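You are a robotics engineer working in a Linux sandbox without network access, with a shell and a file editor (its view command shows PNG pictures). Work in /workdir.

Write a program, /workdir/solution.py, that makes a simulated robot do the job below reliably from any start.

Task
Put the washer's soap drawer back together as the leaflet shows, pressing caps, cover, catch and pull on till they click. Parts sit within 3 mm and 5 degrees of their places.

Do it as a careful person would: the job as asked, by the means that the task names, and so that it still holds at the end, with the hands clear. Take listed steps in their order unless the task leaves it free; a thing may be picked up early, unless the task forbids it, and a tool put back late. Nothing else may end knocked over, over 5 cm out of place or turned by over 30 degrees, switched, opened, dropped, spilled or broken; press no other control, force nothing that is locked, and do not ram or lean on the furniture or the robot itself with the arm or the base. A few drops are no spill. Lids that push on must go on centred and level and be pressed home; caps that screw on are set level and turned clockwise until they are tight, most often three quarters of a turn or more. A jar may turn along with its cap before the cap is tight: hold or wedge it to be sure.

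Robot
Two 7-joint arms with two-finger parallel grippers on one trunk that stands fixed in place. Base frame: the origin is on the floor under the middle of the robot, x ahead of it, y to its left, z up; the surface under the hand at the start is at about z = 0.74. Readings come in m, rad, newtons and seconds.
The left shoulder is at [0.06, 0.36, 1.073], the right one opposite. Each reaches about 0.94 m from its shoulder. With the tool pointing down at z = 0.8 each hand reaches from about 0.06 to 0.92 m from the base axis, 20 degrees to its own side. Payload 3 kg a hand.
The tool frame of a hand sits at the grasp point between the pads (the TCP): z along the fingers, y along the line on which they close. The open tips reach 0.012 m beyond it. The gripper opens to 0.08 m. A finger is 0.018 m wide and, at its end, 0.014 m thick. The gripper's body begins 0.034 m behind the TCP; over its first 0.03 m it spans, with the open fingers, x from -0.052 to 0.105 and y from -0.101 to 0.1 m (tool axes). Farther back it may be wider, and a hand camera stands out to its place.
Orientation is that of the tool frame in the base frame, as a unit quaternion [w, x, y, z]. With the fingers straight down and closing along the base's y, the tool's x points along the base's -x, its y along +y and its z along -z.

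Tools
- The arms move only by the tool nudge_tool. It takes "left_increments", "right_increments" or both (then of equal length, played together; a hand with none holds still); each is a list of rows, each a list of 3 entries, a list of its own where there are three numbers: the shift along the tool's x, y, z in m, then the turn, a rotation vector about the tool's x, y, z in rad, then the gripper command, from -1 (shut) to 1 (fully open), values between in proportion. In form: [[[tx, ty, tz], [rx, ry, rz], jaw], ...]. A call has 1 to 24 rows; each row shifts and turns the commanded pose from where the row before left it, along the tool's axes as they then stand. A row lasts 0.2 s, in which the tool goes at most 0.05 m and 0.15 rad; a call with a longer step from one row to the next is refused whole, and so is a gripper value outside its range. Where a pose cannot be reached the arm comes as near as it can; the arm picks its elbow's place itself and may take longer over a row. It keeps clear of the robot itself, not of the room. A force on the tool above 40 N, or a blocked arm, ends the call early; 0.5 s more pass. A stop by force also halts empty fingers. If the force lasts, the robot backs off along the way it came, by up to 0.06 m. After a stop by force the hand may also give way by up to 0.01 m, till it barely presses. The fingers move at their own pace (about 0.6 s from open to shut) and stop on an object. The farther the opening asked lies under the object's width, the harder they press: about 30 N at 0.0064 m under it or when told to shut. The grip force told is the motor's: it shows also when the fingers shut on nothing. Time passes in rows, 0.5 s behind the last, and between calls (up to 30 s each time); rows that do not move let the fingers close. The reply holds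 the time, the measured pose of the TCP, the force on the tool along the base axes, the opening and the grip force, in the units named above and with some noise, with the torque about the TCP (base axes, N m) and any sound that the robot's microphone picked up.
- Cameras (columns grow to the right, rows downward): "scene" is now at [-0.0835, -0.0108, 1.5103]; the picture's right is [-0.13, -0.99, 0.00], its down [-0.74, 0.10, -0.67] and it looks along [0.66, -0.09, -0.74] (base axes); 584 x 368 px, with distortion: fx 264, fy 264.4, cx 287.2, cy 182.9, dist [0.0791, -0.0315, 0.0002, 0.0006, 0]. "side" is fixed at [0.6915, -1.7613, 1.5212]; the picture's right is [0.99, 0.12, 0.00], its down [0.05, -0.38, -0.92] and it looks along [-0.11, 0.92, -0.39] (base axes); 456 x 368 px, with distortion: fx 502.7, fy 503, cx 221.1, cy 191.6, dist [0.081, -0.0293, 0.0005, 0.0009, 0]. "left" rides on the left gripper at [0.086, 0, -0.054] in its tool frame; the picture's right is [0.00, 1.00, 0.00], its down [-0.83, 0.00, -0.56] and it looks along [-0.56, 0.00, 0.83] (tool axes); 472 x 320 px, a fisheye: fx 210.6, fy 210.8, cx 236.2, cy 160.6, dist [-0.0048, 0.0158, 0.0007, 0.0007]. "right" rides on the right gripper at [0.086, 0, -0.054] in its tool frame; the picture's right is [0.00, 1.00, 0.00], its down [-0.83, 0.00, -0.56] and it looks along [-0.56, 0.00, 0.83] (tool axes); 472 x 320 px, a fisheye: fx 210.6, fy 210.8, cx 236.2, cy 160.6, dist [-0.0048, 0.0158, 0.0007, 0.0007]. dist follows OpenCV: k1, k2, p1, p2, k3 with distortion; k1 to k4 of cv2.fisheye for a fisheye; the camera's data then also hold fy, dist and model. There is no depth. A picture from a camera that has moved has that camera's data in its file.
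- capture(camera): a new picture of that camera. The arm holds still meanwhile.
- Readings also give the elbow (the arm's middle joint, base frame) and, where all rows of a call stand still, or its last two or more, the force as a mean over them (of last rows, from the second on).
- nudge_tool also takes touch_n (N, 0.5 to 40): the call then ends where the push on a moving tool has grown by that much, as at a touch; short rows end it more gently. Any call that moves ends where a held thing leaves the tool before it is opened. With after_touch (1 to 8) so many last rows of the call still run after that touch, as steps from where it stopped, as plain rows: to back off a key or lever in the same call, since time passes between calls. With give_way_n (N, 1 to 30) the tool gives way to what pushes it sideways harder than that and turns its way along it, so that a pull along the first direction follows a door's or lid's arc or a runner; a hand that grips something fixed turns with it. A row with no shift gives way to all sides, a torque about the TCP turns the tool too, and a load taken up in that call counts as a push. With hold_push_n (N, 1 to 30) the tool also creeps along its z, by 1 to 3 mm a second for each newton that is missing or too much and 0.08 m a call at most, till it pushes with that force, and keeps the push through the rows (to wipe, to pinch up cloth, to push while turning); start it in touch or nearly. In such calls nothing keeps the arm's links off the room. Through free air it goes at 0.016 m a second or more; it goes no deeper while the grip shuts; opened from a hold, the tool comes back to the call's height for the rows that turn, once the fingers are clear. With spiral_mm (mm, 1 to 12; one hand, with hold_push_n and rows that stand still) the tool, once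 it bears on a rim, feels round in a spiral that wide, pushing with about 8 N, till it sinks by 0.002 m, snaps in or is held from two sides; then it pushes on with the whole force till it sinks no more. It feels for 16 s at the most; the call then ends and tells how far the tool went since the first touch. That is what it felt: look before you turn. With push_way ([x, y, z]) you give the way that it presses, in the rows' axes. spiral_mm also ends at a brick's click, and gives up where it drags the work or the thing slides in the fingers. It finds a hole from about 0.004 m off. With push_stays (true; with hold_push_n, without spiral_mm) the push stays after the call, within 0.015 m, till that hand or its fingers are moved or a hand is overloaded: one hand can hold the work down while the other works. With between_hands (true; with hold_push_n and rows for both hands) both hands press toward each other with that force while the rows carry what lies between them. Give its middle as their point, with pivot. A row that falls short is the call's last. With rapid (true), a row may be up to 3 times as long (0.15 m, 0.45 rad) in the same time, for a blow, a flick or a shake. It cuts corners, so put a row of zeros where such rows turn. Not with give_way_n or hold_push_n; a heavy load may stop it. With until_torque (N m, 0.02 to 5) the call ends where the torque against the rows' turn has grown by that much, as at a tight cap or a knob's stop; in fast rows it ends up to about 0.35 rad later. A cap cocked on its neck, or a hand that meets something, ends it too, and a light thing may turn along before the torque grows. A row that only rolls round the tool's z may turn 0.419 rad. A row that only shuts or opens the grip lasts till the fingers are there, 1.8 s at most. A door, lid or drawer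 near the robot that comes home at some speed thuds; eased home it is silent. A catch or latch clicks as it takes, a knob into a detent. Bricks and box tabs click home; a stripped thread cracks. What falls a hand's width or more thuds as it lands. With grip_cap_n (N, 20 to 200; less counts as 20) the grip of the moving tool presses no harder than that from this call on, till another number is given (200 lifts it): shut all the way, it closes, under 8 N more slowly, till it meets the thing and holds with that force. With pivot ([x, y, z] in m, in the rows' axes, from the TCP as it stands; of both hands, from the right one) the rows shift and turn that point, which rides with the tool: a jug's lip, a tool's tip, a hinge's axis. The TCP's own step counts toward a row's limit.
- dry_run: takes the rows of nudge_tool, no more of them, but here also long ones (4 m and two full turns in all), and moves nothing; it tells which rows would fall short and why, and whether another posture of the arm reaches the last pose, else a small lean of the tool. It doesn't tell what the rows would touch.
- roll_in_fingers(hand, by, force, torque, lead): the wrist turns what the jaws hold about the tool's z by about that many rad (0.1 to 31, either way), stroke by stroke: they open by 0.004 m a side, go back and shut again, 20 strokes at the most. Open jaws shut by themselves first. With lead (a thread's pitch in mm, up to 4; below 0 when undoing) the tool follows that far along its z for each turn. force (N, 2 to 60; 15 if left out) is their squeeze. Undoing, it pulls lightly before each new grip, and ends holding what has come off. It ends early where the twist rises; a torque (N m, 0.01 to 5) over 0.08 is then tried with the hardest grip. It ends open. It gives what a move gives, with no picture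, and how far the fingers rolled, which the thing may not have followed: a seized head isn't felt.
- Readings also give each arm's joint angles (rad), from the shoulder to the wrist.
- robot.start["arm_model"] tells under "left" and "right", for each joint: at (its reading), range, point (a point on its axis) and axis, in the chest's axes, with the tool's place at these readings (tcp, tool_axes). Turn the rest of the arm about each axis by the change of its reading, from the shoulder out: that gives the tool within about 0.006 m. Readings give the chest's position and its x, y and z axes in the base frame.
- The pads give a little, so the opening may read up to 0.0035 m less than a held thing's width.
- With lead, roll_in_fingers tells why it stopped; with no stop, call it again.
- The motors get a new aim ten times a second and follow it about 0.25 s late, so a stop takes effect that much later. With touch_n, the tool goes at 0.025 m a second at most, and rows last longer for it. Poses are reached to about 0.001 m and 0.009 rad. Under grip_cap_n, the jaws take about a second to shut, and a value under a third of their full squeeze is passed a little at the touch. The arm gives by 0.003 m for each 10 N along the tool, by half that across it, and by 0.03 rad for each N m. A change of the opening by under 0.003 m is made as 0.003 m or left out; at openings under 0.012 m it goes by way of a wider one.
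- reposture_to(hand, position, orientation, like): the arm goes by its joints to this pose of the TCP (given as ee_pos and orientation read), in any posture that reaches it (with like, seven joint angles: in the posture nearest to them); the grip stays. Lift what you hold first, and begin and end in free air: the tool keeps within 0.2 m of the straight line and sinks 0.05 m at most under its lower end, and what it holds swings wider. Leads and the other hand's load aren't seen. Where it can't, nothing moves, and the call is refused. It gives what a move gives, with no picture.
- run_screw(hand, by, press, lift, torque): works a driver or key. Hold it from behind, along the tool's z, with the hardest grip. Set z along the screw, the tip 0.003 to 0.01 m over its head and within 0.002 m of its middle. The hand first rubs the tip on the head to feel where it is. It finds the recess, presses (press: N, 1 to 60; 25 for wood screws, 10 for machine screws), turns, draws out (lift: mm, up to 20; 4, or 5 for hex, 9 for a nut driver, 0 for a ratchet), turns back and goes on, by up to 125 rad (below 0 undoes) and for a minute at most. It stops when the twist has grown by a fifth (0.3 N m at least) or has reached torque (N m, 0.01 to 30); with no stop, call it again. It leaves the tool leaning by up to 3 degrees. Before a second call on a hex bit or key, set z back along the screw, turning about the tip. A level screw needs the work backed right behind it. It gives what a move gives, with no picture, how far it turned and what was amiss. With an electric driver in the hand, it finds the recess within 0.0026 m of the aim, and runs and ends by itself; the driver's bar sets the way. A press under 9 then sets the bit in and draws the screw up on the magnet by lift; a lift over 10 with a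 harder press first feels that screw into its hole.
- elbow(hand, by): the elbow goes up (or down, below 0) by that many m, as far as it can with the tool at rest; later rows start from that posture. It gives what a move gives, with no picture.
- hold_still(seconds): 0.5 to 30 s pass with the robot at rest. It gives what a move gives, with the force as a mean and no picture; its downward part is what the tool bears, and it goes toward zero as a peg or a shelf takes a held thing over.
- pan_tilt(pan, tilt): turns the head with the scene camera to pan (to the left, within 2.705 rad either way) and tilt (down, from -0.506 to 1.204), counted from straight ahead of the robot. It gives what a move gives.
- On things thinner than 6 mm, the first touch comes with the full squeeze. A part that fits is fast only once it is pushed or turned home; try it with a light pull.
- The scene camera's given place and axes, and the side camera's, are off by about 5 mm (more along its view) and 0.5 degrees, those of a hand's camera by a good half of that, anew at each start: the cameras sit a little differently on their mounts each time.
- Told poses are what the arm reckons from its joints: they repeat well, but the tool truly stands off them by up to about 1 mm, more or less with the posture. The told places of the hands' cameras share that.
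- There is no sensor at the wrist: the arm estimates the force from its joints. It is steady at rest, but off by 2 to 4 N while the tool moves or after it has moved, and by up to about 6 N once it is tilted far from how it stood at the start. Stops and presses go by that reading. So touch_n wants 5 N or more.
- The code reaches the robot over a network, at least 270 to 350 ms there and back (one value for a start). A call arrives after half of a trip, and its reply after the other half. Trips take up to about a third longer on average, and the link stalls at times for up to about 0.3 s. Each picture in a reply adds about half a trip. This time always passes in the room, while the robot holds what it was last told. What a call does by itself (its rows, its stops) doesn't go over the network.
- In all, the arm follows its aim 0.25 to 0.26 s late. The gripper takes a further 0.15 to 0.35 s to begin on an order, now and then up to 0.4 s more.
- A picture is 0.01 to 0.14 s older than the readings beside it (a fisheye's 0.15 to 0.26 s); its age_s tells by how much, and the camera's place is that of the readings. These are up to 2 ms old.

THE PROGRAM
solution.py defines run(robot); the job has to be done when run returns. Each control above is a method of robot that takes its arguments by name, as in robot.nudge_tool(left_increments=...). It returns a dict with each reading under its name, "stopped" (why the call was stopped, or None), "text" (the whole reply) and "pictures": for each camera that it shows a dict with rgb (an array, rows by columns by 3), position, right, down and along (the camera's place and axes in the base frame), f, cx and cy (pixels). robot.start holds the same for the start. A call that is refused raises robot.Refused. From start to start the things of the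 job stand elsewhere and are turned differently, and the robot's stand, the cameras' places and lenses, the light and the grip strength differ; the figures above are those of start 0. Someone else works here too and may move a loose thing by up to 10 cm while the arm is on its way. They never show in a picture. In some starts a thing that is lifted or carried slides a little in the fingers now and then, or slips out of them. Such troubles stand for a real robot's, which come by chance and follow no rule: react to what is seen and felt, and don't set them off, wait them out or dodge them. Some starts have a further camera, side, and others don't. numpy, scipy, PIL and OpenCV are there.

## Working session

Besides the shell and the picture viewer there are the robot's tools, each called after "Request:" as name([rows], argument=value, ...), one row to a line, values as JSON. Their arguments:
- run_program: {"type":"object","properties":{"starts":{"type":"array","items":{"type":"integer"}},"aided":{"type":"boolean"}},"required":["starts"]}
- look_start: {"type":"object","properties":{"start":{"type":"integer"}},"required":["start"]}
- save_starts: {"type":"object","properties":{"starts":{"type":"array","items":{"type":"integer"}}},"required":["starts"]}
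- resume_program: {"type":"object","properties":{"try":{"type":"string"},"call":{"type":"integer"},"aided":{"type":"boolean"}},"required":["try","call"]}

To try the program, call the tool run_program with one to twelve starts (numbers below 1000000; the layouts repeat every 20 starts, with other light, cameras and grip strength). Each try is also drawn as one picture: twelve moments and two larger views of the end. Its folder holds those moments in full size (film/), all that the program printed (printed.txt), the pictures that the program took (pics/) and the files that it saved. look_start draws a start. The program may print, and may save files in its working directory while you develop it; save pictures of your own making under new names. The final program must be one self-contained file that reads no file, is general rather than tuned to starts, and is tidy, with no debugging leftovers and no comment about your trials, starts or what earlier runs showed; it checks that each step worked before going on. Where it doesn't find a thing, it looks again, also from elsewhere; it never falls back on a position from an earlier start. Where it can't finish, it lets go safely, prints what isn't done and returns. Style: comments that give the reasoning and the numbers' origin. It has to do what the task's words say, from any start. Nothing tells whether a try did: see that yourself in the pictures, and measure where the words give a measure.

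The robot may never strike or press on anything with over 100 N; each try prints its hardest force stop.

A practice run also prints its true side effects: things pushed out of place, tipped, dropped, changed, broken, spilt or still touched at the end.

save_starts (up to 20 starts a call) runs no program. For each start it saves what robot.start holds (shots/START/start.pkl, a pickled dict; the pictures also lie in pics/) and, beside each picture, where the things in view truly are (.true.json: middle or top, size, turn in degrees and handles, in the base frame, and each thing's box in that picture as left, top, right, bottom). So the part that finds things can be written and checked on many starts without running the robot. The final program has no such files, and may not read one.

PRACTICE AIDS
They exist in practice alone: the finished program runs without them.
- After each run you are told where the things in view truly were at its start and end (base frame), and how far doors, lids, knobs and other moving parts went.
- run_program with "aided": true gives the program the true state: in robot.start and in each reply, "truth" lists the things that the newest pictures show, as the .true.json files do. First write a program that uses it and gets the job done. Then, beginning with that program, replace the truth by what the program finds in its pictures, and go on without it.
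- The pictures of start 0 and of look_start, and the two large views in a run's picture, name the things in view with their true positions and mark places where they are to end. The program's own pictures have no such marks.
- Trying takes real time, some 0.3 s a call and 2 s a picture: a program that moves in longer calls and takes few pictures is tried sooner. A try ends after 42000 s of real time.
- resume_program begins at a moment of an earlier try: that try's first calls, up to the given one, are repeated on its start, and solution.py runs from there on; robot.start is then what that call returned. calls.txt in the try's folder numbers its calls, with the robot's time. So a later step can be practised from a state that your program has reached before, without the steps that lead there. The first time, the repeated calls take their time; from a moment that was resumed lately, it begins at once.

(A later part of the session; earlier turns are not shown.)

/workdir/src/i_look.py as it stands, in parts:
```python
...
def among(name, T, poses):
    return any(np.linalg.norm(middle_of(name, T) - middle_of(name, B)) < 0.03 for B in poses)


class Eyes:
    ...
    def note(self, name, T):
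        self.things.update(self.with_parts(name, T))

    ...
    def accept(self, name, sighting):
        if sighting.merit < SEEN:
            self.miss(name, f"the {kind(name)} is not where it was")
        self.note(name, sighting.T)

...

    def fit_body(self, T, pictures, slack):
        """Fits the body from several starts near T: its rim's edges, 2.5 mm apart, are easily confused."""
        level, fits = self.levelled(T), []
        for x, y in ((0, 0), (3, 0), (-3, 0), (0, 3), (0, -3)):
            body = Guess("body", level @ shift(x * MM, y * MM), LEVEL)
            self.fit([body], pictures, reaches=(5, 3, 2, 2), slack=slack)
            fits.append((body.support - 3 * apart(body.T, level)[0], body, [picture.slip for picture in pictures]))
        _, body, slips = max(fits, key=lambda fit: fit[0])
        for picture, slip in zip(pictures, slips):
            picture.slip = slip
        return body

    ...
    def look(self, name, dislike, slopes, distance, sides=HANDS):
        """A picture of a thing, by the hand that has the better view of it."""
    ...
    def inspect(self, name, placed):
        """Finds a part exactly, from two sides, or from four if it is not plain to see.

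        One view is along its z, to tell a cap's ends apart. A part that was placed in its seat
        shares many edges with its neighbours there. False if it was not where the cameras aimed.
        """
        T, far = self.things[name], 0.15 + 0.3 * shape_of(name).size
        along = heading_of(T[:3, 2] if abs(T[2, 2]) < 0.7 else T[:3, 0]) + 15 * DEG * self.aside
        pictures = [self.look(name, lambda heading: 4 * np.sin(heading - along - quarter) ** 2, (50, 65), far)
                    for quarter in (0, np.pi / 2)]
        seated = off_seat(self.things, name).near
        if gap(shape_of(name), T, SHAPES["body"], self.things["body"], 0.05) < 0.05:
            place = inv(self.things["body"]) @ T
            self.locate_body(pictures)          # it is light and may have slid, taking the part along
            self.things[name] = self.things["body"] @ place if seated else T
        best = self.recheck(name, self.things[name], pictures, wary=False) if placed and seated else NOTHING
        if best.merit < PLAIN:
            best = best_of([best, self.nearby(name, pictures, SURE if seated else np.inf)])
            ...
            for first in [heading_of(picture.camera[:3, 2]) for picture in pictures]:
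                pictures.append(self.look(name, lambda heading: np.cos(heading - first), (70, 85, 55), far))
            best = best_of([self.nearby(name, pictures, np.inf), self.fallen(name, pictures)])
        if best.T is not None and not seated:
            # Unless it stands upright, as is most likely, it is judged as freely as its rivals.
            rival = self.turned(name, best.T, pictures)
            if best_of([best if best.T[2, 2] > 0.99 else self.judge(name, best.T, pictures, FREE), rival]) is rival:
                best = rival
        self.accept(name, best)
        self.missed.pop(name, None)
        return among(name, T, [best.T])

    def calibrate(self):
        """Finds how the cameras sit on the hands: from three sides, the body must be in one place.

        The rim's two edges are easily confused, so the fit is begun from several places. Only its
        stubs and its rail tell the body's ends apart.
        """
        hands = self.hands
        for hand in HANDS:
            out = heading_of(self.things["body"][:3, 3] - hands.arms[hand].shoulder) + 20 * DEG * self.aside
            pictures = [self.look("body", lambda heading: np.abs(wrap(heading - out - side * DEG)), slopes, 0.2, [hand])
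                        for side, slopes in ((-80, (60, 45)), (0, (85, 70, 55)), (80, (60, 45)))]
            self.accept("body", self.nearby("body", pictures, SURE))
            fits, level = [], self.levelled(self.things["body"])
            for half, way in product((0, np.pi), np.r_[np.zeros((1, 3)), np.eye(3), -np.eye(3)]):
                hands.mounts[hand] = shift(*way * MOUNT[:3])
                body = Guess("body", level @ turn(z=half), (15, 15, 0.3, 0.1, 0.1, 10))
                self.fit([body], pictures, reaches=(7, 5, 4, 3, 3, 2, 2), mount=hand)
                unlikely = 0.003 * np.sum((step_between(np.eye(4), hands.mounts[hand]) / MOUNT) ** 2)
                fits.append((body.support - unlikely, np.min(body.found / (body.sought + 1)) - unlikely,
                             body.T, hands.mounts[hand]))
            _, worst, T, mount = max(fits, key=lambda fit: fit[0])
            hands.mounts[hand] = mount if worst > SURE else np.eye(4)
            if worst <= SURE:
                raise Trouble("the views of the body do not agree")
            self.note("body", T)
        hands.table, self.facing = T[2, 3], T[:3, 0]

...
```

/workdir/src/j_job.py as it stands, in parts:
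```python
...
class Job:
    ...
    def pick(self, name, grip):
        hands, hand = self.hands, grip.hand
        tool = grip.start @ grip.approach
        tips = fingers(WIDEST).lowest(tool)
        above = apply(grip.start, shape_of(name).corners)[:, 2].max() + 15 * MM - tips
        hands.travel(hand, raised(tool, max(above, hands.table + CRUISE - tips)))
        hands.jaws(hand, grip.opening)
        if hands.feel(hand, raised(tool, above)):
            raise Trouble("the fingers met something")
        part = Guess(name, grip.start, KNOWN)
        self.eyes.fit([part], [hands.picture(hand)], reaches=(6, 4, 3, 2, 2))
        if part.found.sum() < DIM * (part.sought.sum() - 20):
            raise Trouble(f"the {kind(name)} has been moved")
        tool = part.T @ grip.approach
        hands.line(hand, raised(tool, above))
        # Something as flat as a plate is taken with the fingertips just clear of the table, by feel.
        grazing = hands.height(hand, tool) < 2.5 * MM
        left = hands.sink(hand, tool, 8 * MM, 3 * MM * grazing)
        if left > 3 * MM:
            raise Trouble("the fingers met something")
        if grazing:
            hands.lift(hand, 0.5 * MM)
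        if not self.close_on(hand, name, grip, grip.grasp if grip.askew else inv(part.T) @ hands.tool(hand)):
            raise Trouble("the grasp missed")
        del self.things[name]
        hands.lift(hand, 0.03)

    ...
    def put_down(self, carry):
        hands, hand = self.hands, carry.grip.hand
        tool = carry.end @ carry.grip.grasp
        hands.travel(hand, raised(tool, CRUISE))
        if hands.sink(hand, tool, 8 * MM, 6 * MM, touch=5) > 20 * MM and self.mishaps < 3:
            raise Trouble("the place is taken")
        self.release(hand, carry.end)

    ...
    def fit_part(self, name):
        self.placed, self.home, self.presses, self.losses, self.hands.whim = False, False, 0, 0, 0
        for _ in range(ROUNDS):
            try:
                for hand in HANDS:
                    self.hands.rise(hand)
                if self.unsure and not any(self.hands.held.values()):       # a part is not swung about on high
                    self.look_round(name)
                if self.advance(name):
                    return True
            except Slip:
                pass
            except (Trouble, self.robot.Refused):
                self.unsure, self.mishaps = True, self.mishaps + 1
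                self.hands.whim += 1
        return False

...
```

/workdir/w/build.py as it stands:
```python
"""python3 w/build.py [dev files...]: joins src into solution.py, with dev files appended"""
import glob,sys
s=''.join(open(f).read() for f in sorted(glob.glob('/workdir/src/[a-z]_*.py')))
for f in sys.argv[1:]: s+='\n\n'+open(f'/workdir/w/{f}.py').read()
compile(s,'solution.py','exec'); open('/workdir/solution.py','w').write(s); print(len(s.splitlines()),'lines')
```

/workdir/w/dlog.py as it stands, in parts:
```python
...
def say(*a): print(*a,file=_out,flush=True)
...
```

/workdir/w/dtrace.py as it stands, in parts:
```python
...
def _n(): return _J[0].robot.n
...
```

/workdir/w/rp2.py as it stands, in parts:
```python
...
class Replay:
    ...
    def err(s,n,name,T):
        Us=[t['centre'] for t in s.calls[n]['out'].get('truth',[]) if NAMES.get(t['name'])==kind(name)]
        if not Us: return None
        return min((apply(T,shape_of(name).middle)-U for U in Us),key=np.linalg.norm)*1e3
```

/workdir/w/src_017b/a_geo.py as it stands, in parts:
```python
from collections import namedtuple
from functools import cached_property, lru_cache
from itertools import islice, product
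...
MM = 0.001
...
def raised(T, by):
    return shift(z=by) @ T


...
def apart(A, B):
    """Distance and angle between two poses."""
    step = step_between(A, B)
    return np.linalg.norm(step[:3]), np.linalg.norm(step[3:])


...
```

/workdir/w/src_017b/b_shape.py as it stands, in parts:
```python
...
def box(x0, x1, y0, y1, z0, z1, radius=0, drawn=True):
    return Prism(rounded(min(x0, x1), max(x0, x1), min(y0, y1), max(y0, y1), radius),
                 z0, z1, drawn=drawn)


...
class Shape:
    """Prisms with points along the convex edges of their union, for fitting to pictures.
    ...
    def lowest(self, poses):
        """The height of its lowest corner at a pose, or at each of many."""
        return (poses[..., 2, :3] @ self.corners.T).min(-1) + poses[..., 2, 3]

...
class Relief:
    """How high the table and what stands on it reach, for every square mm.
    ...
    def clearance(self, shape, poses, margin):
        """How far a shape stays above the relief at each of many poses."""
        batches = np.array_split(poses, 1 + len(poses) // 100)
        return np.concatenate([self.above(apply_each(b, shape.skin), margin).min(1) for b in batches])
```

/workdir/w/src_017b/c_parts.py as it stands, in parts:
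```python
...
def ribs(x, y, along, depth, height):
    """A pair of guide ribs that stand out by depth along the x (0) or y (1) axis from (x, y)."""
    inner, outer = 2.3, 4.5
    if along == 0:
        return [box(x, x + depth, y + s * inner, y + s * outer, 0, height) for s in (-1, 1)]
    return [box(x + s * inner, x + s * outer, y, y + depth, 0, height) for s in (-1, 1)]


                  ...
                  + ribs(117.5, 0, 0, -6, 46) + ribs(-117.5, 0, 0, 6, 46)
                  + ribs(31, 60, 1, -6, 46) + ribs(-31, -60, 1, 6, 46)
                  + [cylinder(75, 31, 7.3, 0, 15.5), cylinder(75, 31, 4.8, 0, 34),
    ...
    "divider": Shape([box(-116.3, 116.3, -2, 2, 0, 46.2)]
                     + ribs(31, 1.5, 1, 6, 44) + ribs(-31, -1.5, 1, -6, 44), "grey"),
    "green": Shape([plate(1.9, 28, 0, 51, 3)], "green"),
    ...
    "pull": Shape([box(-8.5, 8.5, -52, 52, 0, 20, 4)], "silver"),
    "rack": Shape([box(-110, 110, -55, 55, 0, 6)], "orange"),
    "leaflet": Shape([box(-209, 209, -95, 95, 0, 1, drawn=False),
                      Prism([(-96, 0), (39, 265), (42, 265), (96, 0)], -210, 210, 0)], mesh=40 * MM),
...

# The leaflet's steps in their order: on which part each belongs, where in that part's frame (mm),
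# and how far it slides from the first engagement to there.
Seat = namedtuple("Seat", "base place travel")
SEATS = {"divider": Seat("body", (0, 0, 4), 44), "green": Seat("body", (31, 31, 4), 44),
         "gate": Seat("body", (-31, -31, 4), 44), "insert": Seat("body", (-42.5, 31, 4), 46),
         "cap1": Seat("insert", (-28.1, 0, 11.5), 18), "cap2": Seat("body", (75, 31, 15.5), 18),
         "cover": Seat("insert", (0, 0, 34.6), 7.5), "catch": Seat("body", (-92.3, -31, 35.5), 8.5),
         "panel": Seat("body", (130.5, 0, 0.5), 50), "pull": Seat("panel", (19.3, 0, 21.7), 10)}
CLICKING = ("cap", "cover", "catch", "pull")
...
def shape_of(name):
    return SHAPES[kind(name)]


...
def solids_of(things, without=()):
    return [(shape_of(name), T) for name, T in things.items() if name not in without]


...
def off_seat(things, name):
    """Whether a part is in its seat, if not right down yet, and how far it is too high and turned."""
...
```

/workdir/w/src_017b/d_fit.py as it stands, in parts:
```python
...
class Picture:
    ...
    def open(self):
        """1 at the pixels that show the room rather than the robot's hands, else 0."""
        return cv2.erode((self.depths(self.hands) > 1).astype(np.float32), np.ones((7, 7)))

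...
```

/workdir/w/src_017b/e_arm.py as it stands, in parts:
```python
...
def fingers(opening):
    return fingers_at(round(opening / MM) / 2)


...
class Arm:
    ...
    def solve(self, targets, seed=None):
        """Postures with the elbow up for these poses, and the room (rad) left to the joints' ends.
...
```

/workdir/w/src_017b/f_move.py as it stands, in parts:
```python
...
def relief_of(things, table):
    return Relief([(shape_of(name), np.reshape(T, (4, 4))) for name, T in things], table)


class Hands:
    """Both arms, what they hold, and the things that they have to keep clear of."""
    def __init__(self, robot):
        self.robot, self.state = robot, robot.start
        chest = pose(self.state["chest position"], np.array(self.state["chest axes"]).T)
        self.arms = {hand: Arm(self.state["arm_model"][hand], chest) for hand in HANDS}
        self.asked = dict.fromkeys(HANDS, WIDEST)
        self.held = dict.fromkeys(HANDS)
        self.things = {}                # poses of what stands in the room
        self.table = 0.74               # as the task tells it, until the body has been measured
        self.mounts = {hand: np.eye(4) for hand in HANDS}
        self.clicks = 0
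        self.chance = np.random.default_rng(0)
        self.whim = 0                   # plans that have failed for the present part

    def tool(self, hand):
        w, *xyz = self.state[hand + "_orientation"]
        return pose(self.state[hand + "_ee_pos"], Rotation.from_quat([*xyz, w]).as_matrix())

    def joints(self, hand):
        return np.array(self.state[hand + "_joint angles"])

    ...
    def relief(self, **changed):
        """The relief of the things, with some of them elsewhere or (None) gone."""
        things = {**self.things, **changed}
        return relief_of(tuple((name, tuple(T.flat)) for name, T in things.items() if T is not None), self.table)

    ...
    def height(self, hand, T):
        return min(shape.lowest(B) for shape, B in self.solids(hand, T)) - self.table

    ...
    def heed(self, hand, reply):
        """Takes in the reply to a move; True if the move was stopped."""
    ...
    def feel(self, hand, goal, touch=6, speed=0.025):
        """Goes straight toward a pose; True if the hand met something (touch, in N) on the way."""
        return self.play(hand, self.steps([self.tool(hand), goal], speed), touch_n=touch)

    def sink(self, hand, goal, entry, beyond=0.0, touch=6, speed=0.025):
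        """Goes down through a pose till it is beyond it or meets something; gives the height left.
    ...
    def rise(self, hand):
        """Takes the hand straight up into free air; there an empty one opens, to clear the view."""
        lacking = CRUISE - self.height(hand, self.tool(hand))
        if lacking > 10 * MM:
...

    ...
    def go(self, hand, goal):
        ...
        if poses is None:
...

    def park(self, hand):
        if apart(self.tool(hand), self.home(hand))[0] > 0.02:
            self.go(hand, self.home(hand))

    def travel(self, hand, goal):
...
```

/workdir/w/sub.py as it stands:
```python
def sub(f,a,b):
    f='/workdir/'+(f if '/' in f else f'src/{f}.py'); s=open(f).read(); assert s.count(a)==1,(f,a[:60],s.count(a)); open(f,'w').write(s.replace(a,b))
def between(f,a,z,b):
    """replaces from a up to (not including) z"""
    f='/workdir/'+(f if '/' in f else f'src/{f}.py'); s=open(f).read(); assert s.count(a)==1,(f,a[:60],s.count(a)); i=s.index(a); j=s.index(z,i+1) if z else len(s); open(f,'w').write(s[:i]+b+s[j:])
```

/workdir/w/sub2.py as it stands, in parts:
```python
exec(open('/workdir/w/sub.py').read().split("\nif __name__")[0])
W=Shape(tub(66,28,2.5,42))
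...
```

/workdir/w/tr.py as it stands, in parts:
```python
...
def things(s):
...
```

View /workdir/w/m.png

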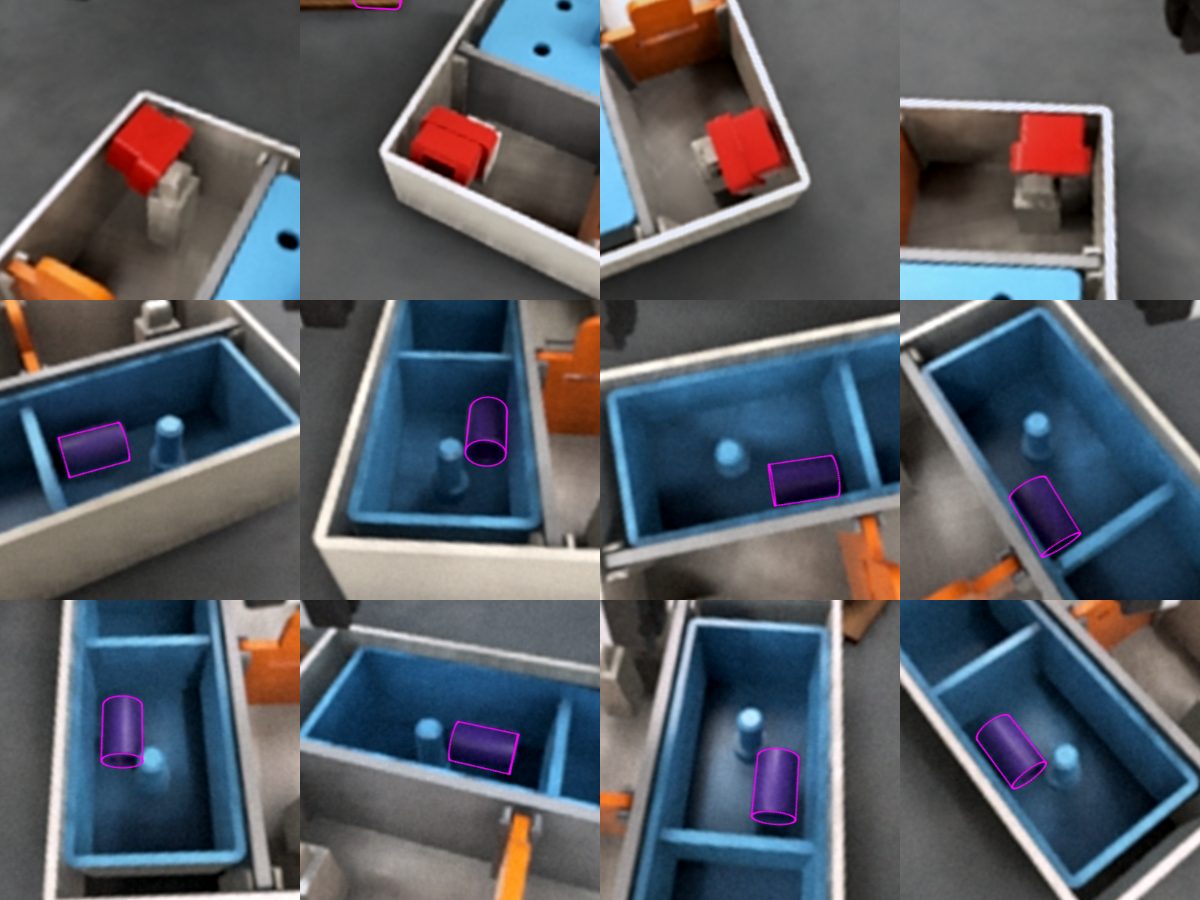

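```bash
cd /workdir && cat > /tmp/e.py <<'EOF'
exec(open('/workdir/w/sub.py').read())
sub('i_look','''        hands.table, self.facing = T[2, 3], T[:3, 0]''','''        self.facing = T[:3, 0]''')
sub('f_move','''        self.table = 0.74               # as the task tells it, until the body has been measured''','''        self.table = 0.74               # as the task tells it''')
sub('i_look','''        self.accept(name, best)
        self.missed.pop(name, None)
        return among(name, T, [best.T])''','''        self.accept(name, best)
        self.missed.pop(name, None)
        if not off_seat(self.things, name).near:
            self.note(name, self.settled(name, best.T))
        return among(name, T, [best.T]) and T[:3, 2] @ best.T[:3, 2] > 0.7''')
sub('i_look','''        One view is along its z, to tell a cap's ends apart. A part that was placed in its seat
        shares many edges with its neighbours there. False if it was not where the cameras aimed.
        """''','''        One view is along its z: into the insert, and at a cap's end to tell which it is. A part
        in its seat shares many edges with its neighbours. False if it lay otherwise than expected.
        """''')
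sub('i_look','''        pictures = [self.look(name, lambda heading: 4 * np.sin(heading - along - quarter) ** 2, (50, 65), far)
                    for quarter in (0, np.pi / 2)]''','''        shut = 4 * (name == "insert" and abs(T[2, 2]) < 0.7)            # against seeing only its bottom
        pictures = [self.look(name, lambda heading: 4 * np.sin(heading - along - quarter) ** 2
                              + shut * np.cos(heading - along), (50, 65), far) for quarter in (0, np.pi / 2)]''')
sub('i_look','''    def fit_body(self''','''    def settled(self, name, T):
        """A part neither hovers nor sinks in: it is set onto what it all but touches."""
        shape = shape_of(name)
        gaps = self.hands.relief(**{name: None}).clearance(shape, T[None], 0)[0], shape.lowest(T) - self.hands.table
        return raised(T, -next((height for height in gaps if abs(height) < 3 * MM), 0))

    def fit_body(self''')
sub('j_job','''        grazing = hands.height(hand, tool) < 2.5 * MM
''','''        grazing = hands.relief(**{name: None}).clearance(fingers(grip.opening), tool[None], 0)[0] < 3 * MM
''')
sub('j_job','''        if hands.sink(hand, tool, 8 * MM, 6 * MM, touch=5) > 20 * MM and self.mishaps < 3:
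            raise''','''        # The force reading jumps by some newtons as a leaning hand sets off, so the touch begins coarse.
        met = hands.feel(hand, raised(tool, 30 * MM), touch=10)
        if (met or hands.sink(hand, tool, 8 * MM, 6 * MM, touch=5) > 20 * MM) and self.mishaps < 3:
            raise''')
sub('c_parts','''    "rack": Shape([box(-110, 110, -55, 55, 0, 6)], "orange"),
''','''    "rack": Shape([box(-110, 110, -55, 55, 0, 6)], "orange"),
''')
sub('c_parts','''# The leaflet's steps in''','''# The rack's slots, each as long as the longest, since its ends are not told apart.
SLOTS = Shape([box(44 * a, 94 * a, 29.5 * b, 40.5 * b, 0, 22) for a in (-1, 1) for b in (-1, 1)])

# The leaflet's steps in''')
sub('f_move','''    return Relief([(shape_of(name), np.reshape(T, (4, 4))) for name, T in things], table)''','''    things = {name: np.reshape(T, (4, 4)) for name, T in things}
    return Relief(solids_of(things) + [(SLOTS, T) for name, T in things.items() if name == "rack"], table)''')
sub('f_move','''    def park(self, hand):
        if apart(self.tool(hand), self.home(hand))[0] > 0.02:
            self.go(hand, self.home(hand))
''','''    def twist(self, hand):
        """How far the upper arm of an empty hand has wound itself round on its ways (rad)."""
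        return 0 if self.held[hand] else abs(self.joints(hand)[2])

    def park(self, hand):
        """Takes a hand home. There it has the room to unwind into the posture that plans count on."""
        home = self.home(hand)
        if apart(self.tool(hand), home)[0] > 0.02:
            self.go(hand, home)
        if self.twist(hand) > 0.7:
            *xyz, w = Rotation.from_matrix(home[:3, :3]).as_quat().tolist()
            with suppress(self.robot.Refused):
                self.heed(hand, self.robot.reposture_to(hand=hand, position=home[:3, 3].tolist(), orientation=[w, *xyz],
                                                        like=self.arms[hand].solve(home)[0][0].tolist()))
''')
sub('a_geo','''from functools''','''from contextlib import suppress
from functools''')
sub('j_job','''                    self.hands.rise(hand)
                if self.unsure''','''                    self.hands.rise(hand)
                    if self.hands.twist(hand) > 1.3:
                        self.hands.park(hand)
                if self.unsure''')
EOF
python3 /tmp/e.py; grep -n -B3 -A3 "STOP" runs/018_start184/out.txt | cut -c1-190 | head -12; for s in 186 187 189; do echo $s; awk '/CARRY panel/{f=1} /DONE panel/{f=0} f' runs/018_start$s/out.txt | grep "relate fit\|sink left" | tail -n 14 | cut -c1-150 | head -8; done
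```

```text
100-[264] pick gate
101-  [271] pick fit gate moved [-4.5 -1.4 -1.7  0.3 -0.4  0.2] sup [0.94] [303] err [ 0.3 -0.9  2.3]
102-  [275] sink left -0.1 xy [-0.4  0.7] 
103:  [276] STOP stopped in row 1 (left hand): the force on the tool passed its limit at 54 N (the readings are from after the stop); the commanded pose is now the measured one
104-  [277] close False 79.7 of 56.0
105-[277] TROUBLE the grasp missed in pick<advance<fit_part<_go_on
106-[304] survey leaflet:0.95/0.00 body:0.87/0.00
186
  [650] sink left -0.6 xy [-0.5  0.1] 
  [663] relate fit panel moved [-0.   0.   0.  -0.1 -0.  -0. ] sup [0.84 0.73] [274 243] err [-0.3 -0.1  0.7]
  [663] relate fit body moved [-0.4 -0.   0.3 -0.   0.   0. ] sup [0.92 0.88] [720 929] err [-2.4  0.   0.3]
  [666] relate fit panel moved [-0.  -0.   0.  -0.3 -0.   0. ] sup [0.85 0.75] [281 235] err [-0.6  0.2  0.6]
  [666] relate fit body moved [-0.4 -0.   0.3  0.  -0.   0. ] sup [0.91 0.88] [721 923] err [-2.3  0.1  0.6]
  [670] sink left 51.5 xy [0.3 0.6] stop
  [675] sink left 51.3 xy [ 0.4 -0.1] stop
  [680] sink left 51.4 xy [-0.  -0.2] stop
187
  [927] relate fit panel moved [ 0.1 -0.1 -0.1  0.1 -0.  -0. ] sup [0.75 0.94] [290 279] err [-0.9  0.3 -0.3]
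  [927] relate fit body moved [ 0.1 -0.  -0.2  0.  -0.  -0. ] sup [0.84 0.73] [704 522] err [-0.9  1.8 -0.4]
  [931] sink left 51.8 xy [-0.  -0.4] stop
  [936] sink left 51.4 xy [0.5 0.1] stop
  [941] sink left 51.8 xy [0.1 0.7] stop
  [946] sink left 0.7 xy [0.4 0.1] stop
189
  [981] relate fit panel moved [-0.   0.  -0.3  0.  -0.1  0. ] sup [0.84 0.83] [287 378] err [-0.7 -1.7 -0. ]
  [981] relate fit body moved [0.4 0.  0.  0.  0.1 0. ] sup [0.95 0.61] [719 152] err [-1.5 -2.5  0.8]
  [985] sink left 50.7 xy [ 0.  -0.4] stop
  [990] sink left 50.7 xy [ 0.7 -0.2] stop
  [995] sink left 50.7 xy [-0.2 -0.4] stop
  [1000] sink left 50.5 xy [0.  0.1] stop
  [1005] sink left 50.7 xy [-0.5  0. ] stop
  [1016] relate fit panel moved [-0.   0.  -0.2  0.1 -0.   0. ] sup [0.85 0.79] [290 372] err [-0.6 -1.5  0.1]
```

```bash
cd /workdir && python3 - <<'EOF'
import glob,re,collections
S=collections.defaultdict(list)
for d in sorted(glob.glob('runs/01[678]_start*')):
    name=None
    for l in open(d+'/out.txt'):
        if 'CARRY' in l or 'pick ' in l and 'fit' not in l or 'PRESS' in l or 'TROUBLE' in l:
            if name and n: S[name].append(n)
            w=l.split(); name=w[2] if 'CARRY' in l and w[6]=='seat' else None; n=0
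        elif 'sink left' in l and name: n+=1
    if name and n: S[name].append(n)
for k,v in S.items(): print(k,sorted(collections.Counter(v).items()))
EOF
cat w/t16.py | head -30; python3 w/t16.py 2>&1 | tail -12 | cut -c1-200
```

```text
divider [(1, 27)]
green [(1, 21), (2, 5)]
gate [(1, 20), (2, 1), (3, 1), (4, 1)]
insert [(1, 24), (3, 1)]
cap1 [(1, 11), (2, 5), (4, 1), (5, 1), (6, 1), (7, 1)]
cap2 [(1, 17), (2, 5), (3, 1), (4, 1)]
cover [(1, 20), (2, 1), (3, 1), (6, 1)]
catch [(1, 22)]
panel [(1, 11), (2, 3), (3, 3), (4, 6), (9, 1), (11, 1)]
pull [(1, 25)]
"""true seated places in the body's true frame, minus the model's"""
exec(open('/workdir/w/rp2.py').read())
import collections
acc=collections.defaultdict(list)
for run in sorted(glob.glob('/workdir/runs/01[346]_start*')):
    run=run.split('/')[-1]
    try: D,calls,fits=load(run)
    except Exception as e: continue
    per=collections.defaultdict(dict)
    for n,e in calls.items():
        tr=e['out'].get('truth') if e['call']=='capture' else None
        if not tr: continue
        B=[t for t in tr if NAMES.get(t['name'])=='body']
        if not B: continue
        B=true_pose(B[0]); things={'body':B}
        for name in SEATS:
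            S=things[name]=seat_of(things,name)
            for t in tr:
                if NAMES.get(t['name'])==kind(name):
                    d=B[:3,:3].T@(np.array(t['centre'])-middle_of(name,S))*1e3
                    if np.abs(d).max()<2.6 and t['tilt']<3: per[name][tuple(np.round(d,2))]=d
    for name,v in per.items(): acc[name].append(np.mean(list(v.values()),0))
    del D,calls
for name in SEATS: print(name,len(acc[name]),np.mean(acc[name],0),np.std(acc[name],0))
divider 25 [-0.04 -0.26 -0.1 ] [0.25 0.33 0.  ]
green 25 [-0.94 -0.35  0.5 ] [0.37 0.5  0.  ]
gate 25 [ 0.88 -0.03  0.  ] [0.4  0.51 0.  ]
insert 25 [-0.17 -0.33 -0.1 ] [0.57 0.61 0.  ]
cap1 24 [-0.22 -0.2   0.06] [0.74 0.73 0.06]
cap2 24 [-0.    0.    1.05] [0.19 0.29 0.  ]
cover 24 [-0.26 -0.28  0.46] [0.82 0.7  0.21]
catch 22 [0.29 0.01 0.5 ] [0.25 0.47 0.  ]
panel 22 [0. 0. 0.] [0.36 0.54 0.  ]
pull 19 [0.06 0.25 0.85] [0.41 0.91 0.22]
```

```bash
cd /workdir && cat > w/t21.py <<'EOF'
"""bias of part minus base in the logged relate fits, in the body's frame"""
exec(open('/workdir/w/rp2.py').read())
import collections
acc=collections.defaultdict(list)
for run in sorted(sum((glob.glob(f'/workdir/runs/{a}_start*') for a in sys.argv[1:]),[])):
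    R=Replay(run.split('/')[-1]); last={}
    for f in R.fits:
        if len(f['items'])>1: last[f['items'][0][0]]=f
    for name,f in last.items():
        it=dict(f['items']); base=SEATS[name].base
        a,b=(next((e for e in (R.err(n,k,it[k]) for n,_,_ in f['pics']) if e is not None),None) for k in(name,base))
        if a is not None and b is not None and np.abs(a-b).max()<6: acc[name].append(it['body'][:3,:3].T@(a-b))
for name in SEATS: print(name,len(acc[name]),np.mean(acc[name],0).round(2),np.std(acc[name],0).round(2))
EOF
python3 w/t21.py 016 017 018
```

```text
divider 27 [-0.11  0.17 -0.15] [0.63 0.51 0.34]
green 25 [0.27 0.13 0.34] [0.37 0.38 0.31]
gate 23 [ 0.01 -0.16  0.26] [0.58 0.47 0.37]
insert 25 [-0.67  0.11  0.11] [0.59 0.81 0.47]
cap1 20 [-0.44 -0.4   0.4 ] [0.75 0.76 0.62]
cap2 24 [-0.16 -0.07  0.13] [0.68 0.71 0.48]
cover 23 [-0.01  0.33 -0.56] [0.71 1.02 0.35]
catch 22 [-0.28 -0.09  0.13] [0.45 0.5  0.38]
panel 25 [ 0.42 -0.43 -0.06] [0.82 1.07 0.64]
pull 25 [ 0.46 -0.09  0.  ] [1.23 0.4  0.57]
```

```bash
cd /workdir && cat > /tmp/e.py <<'EOF'
exec(open('/workdir/w/sub.py').read())
sub('c_parts','ribs(31, 60, 1, -6, 46) + ribs(-31, -60, 1, 6, 46)','ribs(30, 60, 1, -6, 46) + ribs(-30, -60, 1, 6, 46)')
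sub('c_parts','ribs(31, 1.5, 1, 6, 44) + ribs(-31, -1.5, 1, -6, 44)','ribs(30, 1.5, 1, 6, 44) + ribs(-30, -1.5, 1, -6, 44)')
sub('c_parts','(31, 31, 4)','(30, 31, 4)')
sub('c_parts','(-31, -31, 4)','(-30, -31, 4)')
sub('c_parts','(130.5, 0, 0.5)','(131, 0, 0.5)')
EOF
python3 /tmp/e.py; (python3 w/t3.py 9 14 > /tmp/a.txt &  python3 w/t3.py 2 7 > /tmp/b.txt; wait); cat /tmp/a.txt /tmp/b.txt | sed 's/([0-3]s)//g' | cut -c1-100; cat >> w/dtrace.py <<'EOF'
_park=Hands.park
def _park2(self,hand):
    t=self.twist(hand); _park(self,hand)
    if t>0.7: say(f'  [{_n()}] unwound {hand} {t:.2f} to {self.twist(hand):.2f}')
Hands.park=_park2
EOF
cp -r src w/src_019; python3 w/build.py dlog dtrace
```

```text
9 divider:l-5~24>-5 r(9s) green:l gate:l insert:r cap1:r45>-35 l(4s) cap2:l5>5 l-20>55 l(8s) cover:r
14 divider:l green:l gate:l insert:r cap1:l-5>-5 l45>-35 l(9s) cap2:l10>10 l45>-35 l(10s) cover:r-15
2 divider:l green:l gate:l insert:l cap1:l>0 l45>-35 r(10s) cap2:l40>40 r-20>55 r(8s) cover:r catch:
7 divider:r green:l gate:l insert:l cap1:l~40>0 l45>-35 l(21s) cap2:l>0 l45>-35 l(8s) cover:r catch:
2425 lines
```

Request:
run_program(starts=[201,203,204,207,209,211,212,214,215,218], aided=true)

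```text
start 201: the program ran to its end; ended at 1240 s after 685 calls; force stops 0; side effects: none; picture: runs/019_start201/film.png
truly, at the start (base frame, m): white dispenser body middle [0.556, -0.001, 0.766], turned -83.0 degrees; long grey divider middle [0.776, 0.401, 0.763], turned 108.0 degrees; short green divider middle [0.604, 0.339, 0.772], turned -23.0 degrees; orange liquid gate middle [0.557, 0.228, 0.776], turned -23.0 degrees; light blue softener insert middle [0.588, -0.365, 0.761], turned -63.0 degrees; white front panel middle [0.701, -0.255, 0.775], turned -89.0 degrees; purple siphon cap middle [0.751, -0.147, 0.749], turned 72.0 degrees; purple siphon cap middle [0.811, -0.31, 0.749], turned 0.0 degrees; light blue softener cover middle [0.859, -0.381, 0.753], turned -164.0 degrees; red release catch middle [0.742, 0.186, 0.751], turned -73.0 degrees; silver drawer pull middle [0.747, -0.011, 0.75], turned 102.0 degrees; wooden drying rack middle [0.613, 0.27, 0.751], turned -113.0 degrees
truly, at the end (base frame, m): white dispenser body middle [0.557, 0.0, 0.766], turned -82.0 degrees; long grey divider middle [0.557, 0.005, 0.767], turned 98.0 degrees; short green divider middle [0.591, -0.021, 0.77], turned 98.0 degrees; orange liquid gate middle [0.522, 0.03, 0.774], turned 97.0 degrees; light blue softener insert middle [0.582, 0.051, 0.765], turned -83.0 degrees; white front panel middle [0.575, -0.134, 0.776], turned -82.0 degrees; purple siphon cap middle [0.597, -0.066, 0.77], turned -173.0 degrees; light blue softener cover middle [0.582, 0.051, 0.792], turned -83.0 degrees; red release catch middle [0.514, 0.092, 0.787], turned -82.0 degrees; silver drawer pull middle [0.577, -0.144, 0.773], turned -82.0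 degrees

start 203: the program ran to its end; ended at 1473 s after 860 calls; force stops 1, the hardest at 40 N; side effects: none; picture: runs/019_start203/film.png
truly, at the start (base frame, m): white dispenser body middle [0.587, -0.049, 0.766], turned -156.0 degrees; long grey divider middle [0.576, 0.4, 0.763], turned -60.0 degrees; short green divider middle [0.7, 0.264, 0.772], turned 19.0 degrees; orange liquid gate middle [0.74, 0.151, 0.776], turned 19.0 degrees; light blue softener insert middle [0.788, -0.601, 0.761], turned 15.0 degrees; white front panel middle [0.582, -0.315, 0.775], turned -119.0 degrees; purple siphon cap middle [0.633, -0.205, 0.749], turned 123.0 degrees; purple siphon cap middle [0.802, -0.243, 0.749], turned 146.0 degrees; light blue softener cover middle [0.825, -0.456, 0.753], turned 170.0 degrees; red release catch middle [0.697, -0.326, 0.751], turned -147.0 degrees; silver drawer pull middle [0.768, -0.152, 0.75], turned -16.0 degrees; wooden drying rack middle [0.753, 0.219, 0.751], turned -71.0 degrees; leaflet middle [0.975, -0.132, 0.873], turned -90.0 degrees
truly, at the end (base frame, m): white dispenser body middle [0.587, -0.052, 0.766], turned -157.0 degrees; long grey divider middle [0.592, -0.05, 0.767], turned 23.0 degrees; short green divider middle [0.576, -0.09, 0.77], turned 23.0 degrees; orange liquid gate middle [0.607, -0.01, 0.774], turned 23.0 degrees; light blue softener insert middle [0.644, -0.062, 0.765], turned -157.0 degrees; white front panel middle [0.463, -0.105, 0.776], turned -157.0 degrees; purple siphon cap middle [0.534, -0.108, 0.77], turned 69.0 degrees; light blue softener cover middle [0.644, -0.062, 0.792], turned -157.0 degrees; red release catch middle [0.664, 0.014, 0.787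], turned 23.0 degrees; silver drawer pull middle [0.453, -0.109, 0.773], turned 24.0 degrees

start 204: the program ran to its end; ended at 1113 s after 628 calls; force stops 0; side effects: none; picture: runs/019_start204/film.png
truly, at the start (base frame, m): white dispenser body middle [0.615, 0.001, 0.766], turned -26.0 degrees; long grey divider middle [0.68, 0.152, 0.763], turned -5.0 degrees; short green divider middle [0.627, 0.399, 0.772], turned 10.0 degrees; orange liquid gate middle [0.649, 0.281, 0.776], turned 10.0 degrees; light blue softener insert middle [0.674, -0.275, 0.761], turned -103.0 degrees; white front panel middle [0.696, -0.464, 0.775], turned 157.0 degrees; purple siphon cap middle [0.83, 0.225, 0.749], turned 30.0 degrees; purple siphon cap middle [0.789, 0.072, 0.749], turned 73.0 degrees; light blue softener cover middle [0.845, -0.277, 0.753], turned 159.0 degrees; red release catch middle [0.76, -0.191, 0.751], turned -169.0 degrees; silver drawer pull middle [0.549, -0.189, 0.75], turned -28.0 degrees; wooden drying rack middle [0.672, 0.346, 0.751], turned -80.0 degrees
truly, at the end (base frame, m): white dispenser body middle [0.618, 0.002, 0.766], turned -25.0 degrees; long grey divider middle [0.614, 0.004, 0.767], turned 154.0 degrees; short green divider middle [0.654, 0.02, 0.77], turned -26.0 degrees; orange liquid gate middle [0.574, -0.01, 0.774], turned -25.0 degrees; light blue softener insert middle [0.589, 0.05, 0.765], turned -26.0 degrees; white front panel middle [0.741, -0.056, 0.776], turned -25.0 degrees; purple siphon cap middle [0.564, 0.062, 0.769], turned -133.0 degrees; purple siphon cap middle [0.695, 0.0, 0.77], turned -76.0 degrees; light blue softener cover middle [0.589, 0.05, 0.792], turned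 -26.0 degrees; red release catch middle [0.518, 0.015, 0.787], turned 154.0 degrees; silver drawer pull middle [0.75, -0.06, 0.773], turned -25.0 degrees; wooden drying rack middle [0.673, 0.347, 0.751], turned -79.0 degrees

start 207: the program ran to its end; ended at 1321 s after 789 calls; force stops 0; side effects: none; picture: runs/019_start207/film.png
truly, at the start (base frame, m): white dispenser body middle [0.58, 0.015, 0.766], turned -89.0 degrees; long grey divider middle [0.425, 0.167, 0.763], turned -111.0 degrees; short green divider middle [0.641, 0.362, 0.772], turned -3.0 degrees; orange liquid gate middle [0.635, 0.242, 0.776], turned -3.0 degrees; light blue softener insert middle [0.463, -0.188, 0.761], turned 28.0 degrees; white front panel middle [0.538, -0.547, 0.775], turned 26.0 degrees; purple siphon cap middle [0.713, 0.149, 0.749], turned -21.0 degrees; purple siphon cap middle [0.693, -0.018, 0.749], turned 40.0 degrees; light blue softener cover middle [0.699, -0.369, 0.753], turned 109.0 degrees; red release catch middle [0.742, -0.199, 0.751], turned 34.0 degrees; silver drawer pull middle [0.77, -0.029, 0.75], turned 33.0 degrees; wooden drying rack middle [0.673, 0.3, 0.751], turned -93.0 degrees
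truly, at the end (base frame, m): white dispenser body middle [0.581, 0.018, 0.766], turned -88.0 degrees; long grey divider middle [0.581, 0.022, 0.767], turned -88.0 degrees; short green divider middle [0.613, -0.006, 0.77], turned 93.0 degrees; orange liquid gate middle [0.549, 0.051, 0.774], turned -89.0 degrees; light blue softener insert middle [0.611, 0.067, 0.765], turned -88.0 degrees; white front panel middle [0.586, -0.117, 0.776], turned -88.0 degrees; purple siphon cap middle [0.61, 0.095, 0.769], turned -119.0 degrees; purple siphon cap middle [0.615, -0.051, 0.77], turned 141.0 degrees; light blue softener cover middle [0.611, 0.067, 0.792], turned 92.0 degrees; red release catch middle [0.547, 0.114, 0.787], turned 92.0 degrees; silver drawer pull middle [0.586, -0.127, 0.773], turned -88.0 degrees

start 209: the program ran to its end; ended at 1586 s after 892 calls; force stops 0; side effects: none; picture: runs/019_start209/film.png
truly, at the start (base frame, m): white dispenser body middle [0.593, -0.13, 0.766], turned 69.0 degrees; long grey divider middle [0.888, 0.141, 0.769], turned -97.0 degrees; short green divider middle [0.803, 0.223, 0.772], turned -3.0 degrees; orange liquid gate middle [0.798, 0.103, 0.776], turned -3.0 degrees; light blue softener insert middle [0.823, -0.336, 0.761], turned 132.0 degrees; white front panel middle [0.724, -0.6, 0.775], turned -100.0 degrees; purple siphon cap middle [0.767, 0.004, 0.749], turned 163.0 degrees; purple siphon cap middle [0.73, -0.361, 0.749], turned -73.0 degrees; light blue softener cover middle [0.703, -0.45, 0.753], turned -2.0 degrees; red release catch middle [0.807, -0.091, 0.751], turned 116.0 degrees; silver drawer pull middle [0.858, -0.171, 0.75], turned -114.0 degrees;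 wooden drying rack middle [0.835, 0.162, 0.751], turned -93.0 degrees
truly, at the end (base frame, m): white dispenser body middle [0.594, -0.128, 0.766], turned 69.0 degrees; long grey divider middle [0.593, -0.131, 0.767], turned 68.0 degrees; short green divider middle [0.575, -0.093, 0.77], turned 69.0 degrees; orange liquid gate middle [0.611, -0.172, 0.774], turned 68.0 degrees; light blue softener insert middle [0.55, -0.16, 0.765], turned 68.0 degrees; white front panel middle [0.644, -0.002, 0.776], turned 69.0 degrees; purple siphon cap middle [0.591, -0.051, 0.77], turned -138.0 degrees; light blue softener cover middle [0.55, -0.16, 0.792], turned 68.0 degrees; red release catch middle [0.588, -0.229, 0.787], turned 68.0 degrees; silver drawer pull middle [0.648, 0.008, 0.773], turned -111.0 degrees

start 211: the program ran to its end; ended at 1256 s after 707 calls; force stops 0; side effects: none; picture: runs/019_start211/film.png
truly, at the start (base frame, m): white dispenser body middle [0.589, -0.01, 0.766], turned -70.0 degrees; long grey divider middle [0.777, 0.266, 0.763], turned 58.0 degrees; short green divider middle [0.659, 0.436, 0.772], turned -11.0 degrees; orange liquid gate middle [0.637, 0.318, 0.776], turned -11.0 degrees; light blue softener insert middle [0.575, -0.245, 0.761], turned 116.0 degrees; white front panel middle [0.509, -0.398, 0.775], turned 91.0 degrees; purple siphon cap middle [0.737, 0.045, 0.749], turned -48.0 degrees; purple siphon cap middle [0.722, 0.112, 0.749], turned 0.0 degrees; light blue softener cover middle [0.784, -0.142, 0.753], turned -98.0 degrees; red release catch middle [0.786, 0.046, 0.751], turned 113.0 degrees; silver drawer pull middle [0.902, -0.342, 0.75], turned 177.0 degrees; wooden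 drying rack middle [0.682, 0.37, 0.751], turned -101.0 degrees
truly, at the end (base frame, m): white dispenser body middle [0.593, -0.013, 0.766], turned -71.0 degrees; long grey divider middle [0.592, -0.009, 0.767], turned -71.0 degrees; short green divider middle [0.631, -0.027, 0.77], turned 110.0 degrees; orange liquid gate middle [0.552, 0.009, 0.774], turned 109.0 degrees; light blue softener insert middle [0.607, 0.042, 0.765], turned -71.0 degrees; white front panel middle [0.638, -0.14, 0.776], turned -71.0 degrees; purple siphon cap middle [0.646, -0.069, 0.77], turned -157.0 degrees; light blue softener cover middle [0.607, 0.042, 0.792], turned -71.0 degrees; red release catch middle [0.532, 0.068, 0.787], turned 109.0 degrees; silver drawer pull middle [0.642, -0.15, 0.773], turned 109.0 degrees; wooden drying rack middle [0.681, 0.371, 0.751], turned -100.0 degrees

start 212: the program ran to its end; ended at 1080 s after 611 calls; force stops 0; side effects: none; picture: runs/019_start212/film.png
truly, at the start (base frame, m): white dispenser body middle [0.549, -0.052, 0.766], turned 13.0 degrees; long grey divider middle [0.741, -0.071, 0.763], turned 86.0 degrees; short green divider middle [0.657, 0.313, 0.772], turned -1.0 degrees; orange liquid gate middle [0.654, 0.193, 0.776], turned -1.0 degrees; light blue softener insert middle [0.54, -0.194, 0.761], turned 180.0 degrees; white front panel middle [0.521, -0.479, 0.775], turned 136.0 degrees; purple siphon cap middle [0.762, 0.106, 0.749], turned -76.0 degrees; purple siphon cap middle [0.498, -0.262, 0.749], turned -29.0 degrees; light blue softener cover middle [0.633, -0.335, 0.753], turned -165.0 degrees; red release catch middle [0.695, -0.249, 0.751], turned 143.0 degrees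; silver drawer pull middle [0.46, -0.345, 0.75], turned 35.0 degrees; wooden drying rack middle [0.69, 0.252, 0.751], turned -91.0 degrees; leaflet middle [0.937, -0.01, 0.873], turned -94.0 degrees
truly, at the end (base frame, m): white dispenser body middle [0.55, -0.052, 0.766], turned 13.0 degrees; long grey divider middle [0.546, -0.052, 0.767], turned 13.0 degrees; short green divider middle [0.567, -0.015, 0.77], turned 14.0 degrees; orange liquid gate middle [0.524, -0.089, 0.774], turned 13.0 degrees; light blue softener insert middle [0.497, -0.033, 0.765], turned 14.0 degrees; white front panel middle [0.681, -0.02, 0.776], turned 13.0 degrees; purple siphon cap middle [0.611, -0.005, 0.77], turned 75.0 degrees; light blue softener cover middle [0.497, -0.033, 0.792], turned -166.0 degrees; red release catch middle [0.463, -0.104, 0.787], turned 13.0 degrees; silver drawer pull middle [0.691, -0.018, 0.773], turned 13.0 degrees

start 214: the program ran to its end; ended at 1352 s after 738 calls; force stops 0; side effects: none; picture: runs/019_start214/film.png
truly, at the start (base frame, m): white dispenser body middle [0.573, -0.036, 0.766], turned 71.0 degrees; long grey divider middle [0.669, 0.38, 0.769], turned 89.0 degrees; short green divider middle [0.588, 0.366, 0.772], turned -4.0 degrees; orange liquid gate middle [0.58, 0.246, 0.776], turned -4.0 degrees; light blue softener insert middle [0.51, -0.281, 0.761], turned 0.0 degrees; white front panel middle [0.604, -0.604, 0.775], turned -60.0 degrees; purple siphon cap middle [0.703, -0.029, 0.749], turned 99.0 degrees; purple siphon cap middle [0.865, 0.286, 0.749], turned -162.0 degrees; light blue softener cover middle [0.856, -0.35, 0.753], turned 136.0 degrees; red release catch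 middle [0.74, 0.089, 0.751], turned 145.0 degrees; silver drawer pull middle [0.562, -0.487, 0.75], turned 58.0 degrees; wooden drying rack middle [0.619, 0.303, 0.751], turned -94.0 degrees; leaflet middle [0.912, -0.045, 0.873], turned -81.0 degrees
truly, at the end (base frame, m): white dispenser body middle [0.57, -0.034, 0.766], turned 70.0 degrees; long grey divider middle [0.569, -0.039, 0.767], turned -110.0 degrees; short green divider middle [0.55, 0.0, 0.77], turned -110.0 degrees; orange liquid gate middle [0.587, -0.078, 0.774], turned 70.0 degrees; white front panel middle [0.618, 0.092, 0.776], turned 70.0 degrees; purple siphon cap middle [0.566, 0.042, 0.77], turned -140.0 degrees; light blue softener cover middle [0.524, -0.069, 0.792], turned 70.0 degrees; red release catch middle [0.566, -0.136, 0.787], turned 70.0 degrees; silver drawer pull middle [0.621, 0.102, 0.773], turned 69.0 degrees; wooden drying rack middle [0.62, 0.304, 0.751], turned -93.0 degrees

start 215: the program ran to its end; ended at 1221 s after 683 calls; force stops 0; side effects: none; picture: runs/019_start215/film.png
truly, at the start (base frame, m): white dispenser body middle [0.573, -0.079, 0.766], turned -172.0 degrees; long grey divider middle [0.77, 0.263, 0.767], turned 180.0 degrees; short green divider middle [0.651, 0.376, 0.772], turned -17.0 degrees; orange liquid gate middle [0.615, 0.261, 0.776], turned -17.0 degrees; light blue softener insert middle [0.7, -0.369, 0.761], turned 57.0 degrees; white front panel middle [0.547, -0.482, 0.775], turned -59.0 degrees; purple siphon cap middle [0.762, 0.078, 0.749], turned 88.0 degrees; purple siphon cap middle [0.818, 0.044, 0.749], turned 4.0 degrees; light blue softener cover middle [0.835, -0.435, 0.753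], turned -98.0 degrees; red release catch middle [0.615, -0.218, 0.751], turned 96.0 degrees; silver drawer pull middle [0.835, -0.148, 0.75], turned -9.0 degrees; wooden drying rack middle [0.667, 0.308, 0.751], turned -107.0 degrees
truly, at the end (base frame, m): white dispenser body middle [0.575, -0.083, 0.766], turned -172.0 degrees; long grey divider middle [0.579, -0.082, 0.767], turned -172.0 degrees; short green divider middle [0.554, -0.117, 0.77], turned -172.0 degrees; orange liquid gate middle [0.604, -0.048, 0.774], turned -172.0 degrees; light blue softener insert middle [0.626, -0.106, 0.765], turned -172.0 degrees; white front panel middle [0.441, -0.102, 0.776], turned -172.0 degrees; purple siphon cap middle [0.509, -0.123, 0.77], turned 80.0 degrees; purple siphon cap middle [0.654, -0.102, 0.769], turned 81.0 degrees; light blue softener cover middle [0.626, -0.106, 0.792], turned 8.0 degrees; red release catch middle [0.666, -0.038, 0.787], turned -171.0 degrees; silver drawer pull middle [0.431, -0.104, 0.773], turned 9.0 degrees

start 218: the program ran to its end; ended at 1120 s after 642 calls; force stops 1, the hardest at 40 N; side effects: none; picture: runs/019_start218/film.png
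truly, at the start (base frame, m): white dispenser body middle [0.601, 0.029, 0.766], turned -88.0 degrees; long grey divider middle [0.76, 0.272, 0.769], turned -100.0 degrees; short green divider middle [0.689, 0.378, 0.772], turned 7.0 degrees; orange liquid gate middle [0.704, 0.259, 0.776], turned 7.0 degrees; light blue softener insert middle [0.743, 0.026, 0.761], turned 104.0 degrees; white front panel middle [0.637, -0.428, 0.775], turned -150.0 degrees; purple siphon cap middle [0.527, 0.208, 0.749], turned -131.0 degrees; purple siphon cap middle [0.485, 0.04, 0.749], turned -91.0 degrees; light blue softener cover middle [0.617, -0.158, 0.753], turned 176.0 degrees; red release catch middle [0.455, -0.125, 0.751], turned 66.0 degrees; silver drawer pull middle [0.778, -0.121, 0.75], turned 88.0 degrees; wooden drying rack middle [0.731, 0.323, 0.751], turned -83.0 degrees
truly, at the end (base frame, m): white dispenser body middle [0.605, 0.028, 0.766], turned -88.0 degrees; long grey divider middle [0.604, 0.032, 0.767], turned 92.0 degrees; short green divider middle [0.636, 0.003, 0.77], turned -88.0 degrees; orange liquid gate middle [0.572, 0.062, 0.774], turned -88.0 degrees; light blue softener insert middle [0.634, 0.076, 0.765], turned -88.0 degrees; white front panel middle [0.609, -0.107, 0.776], turned -88.0 degrees; purple siphon cap middle [0.638, -0.041, 0.77], turned -50.0 degrees; light blue softener cover middle [0.634, 0.076, 0.792], turned -88.0 degrees; red release catch middle [0.571, 0.124, 0.787], turned 92.0 degrees; silver drawer pull middle [0.609, -0.117, 0.773], turned -89.0 degrees
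```

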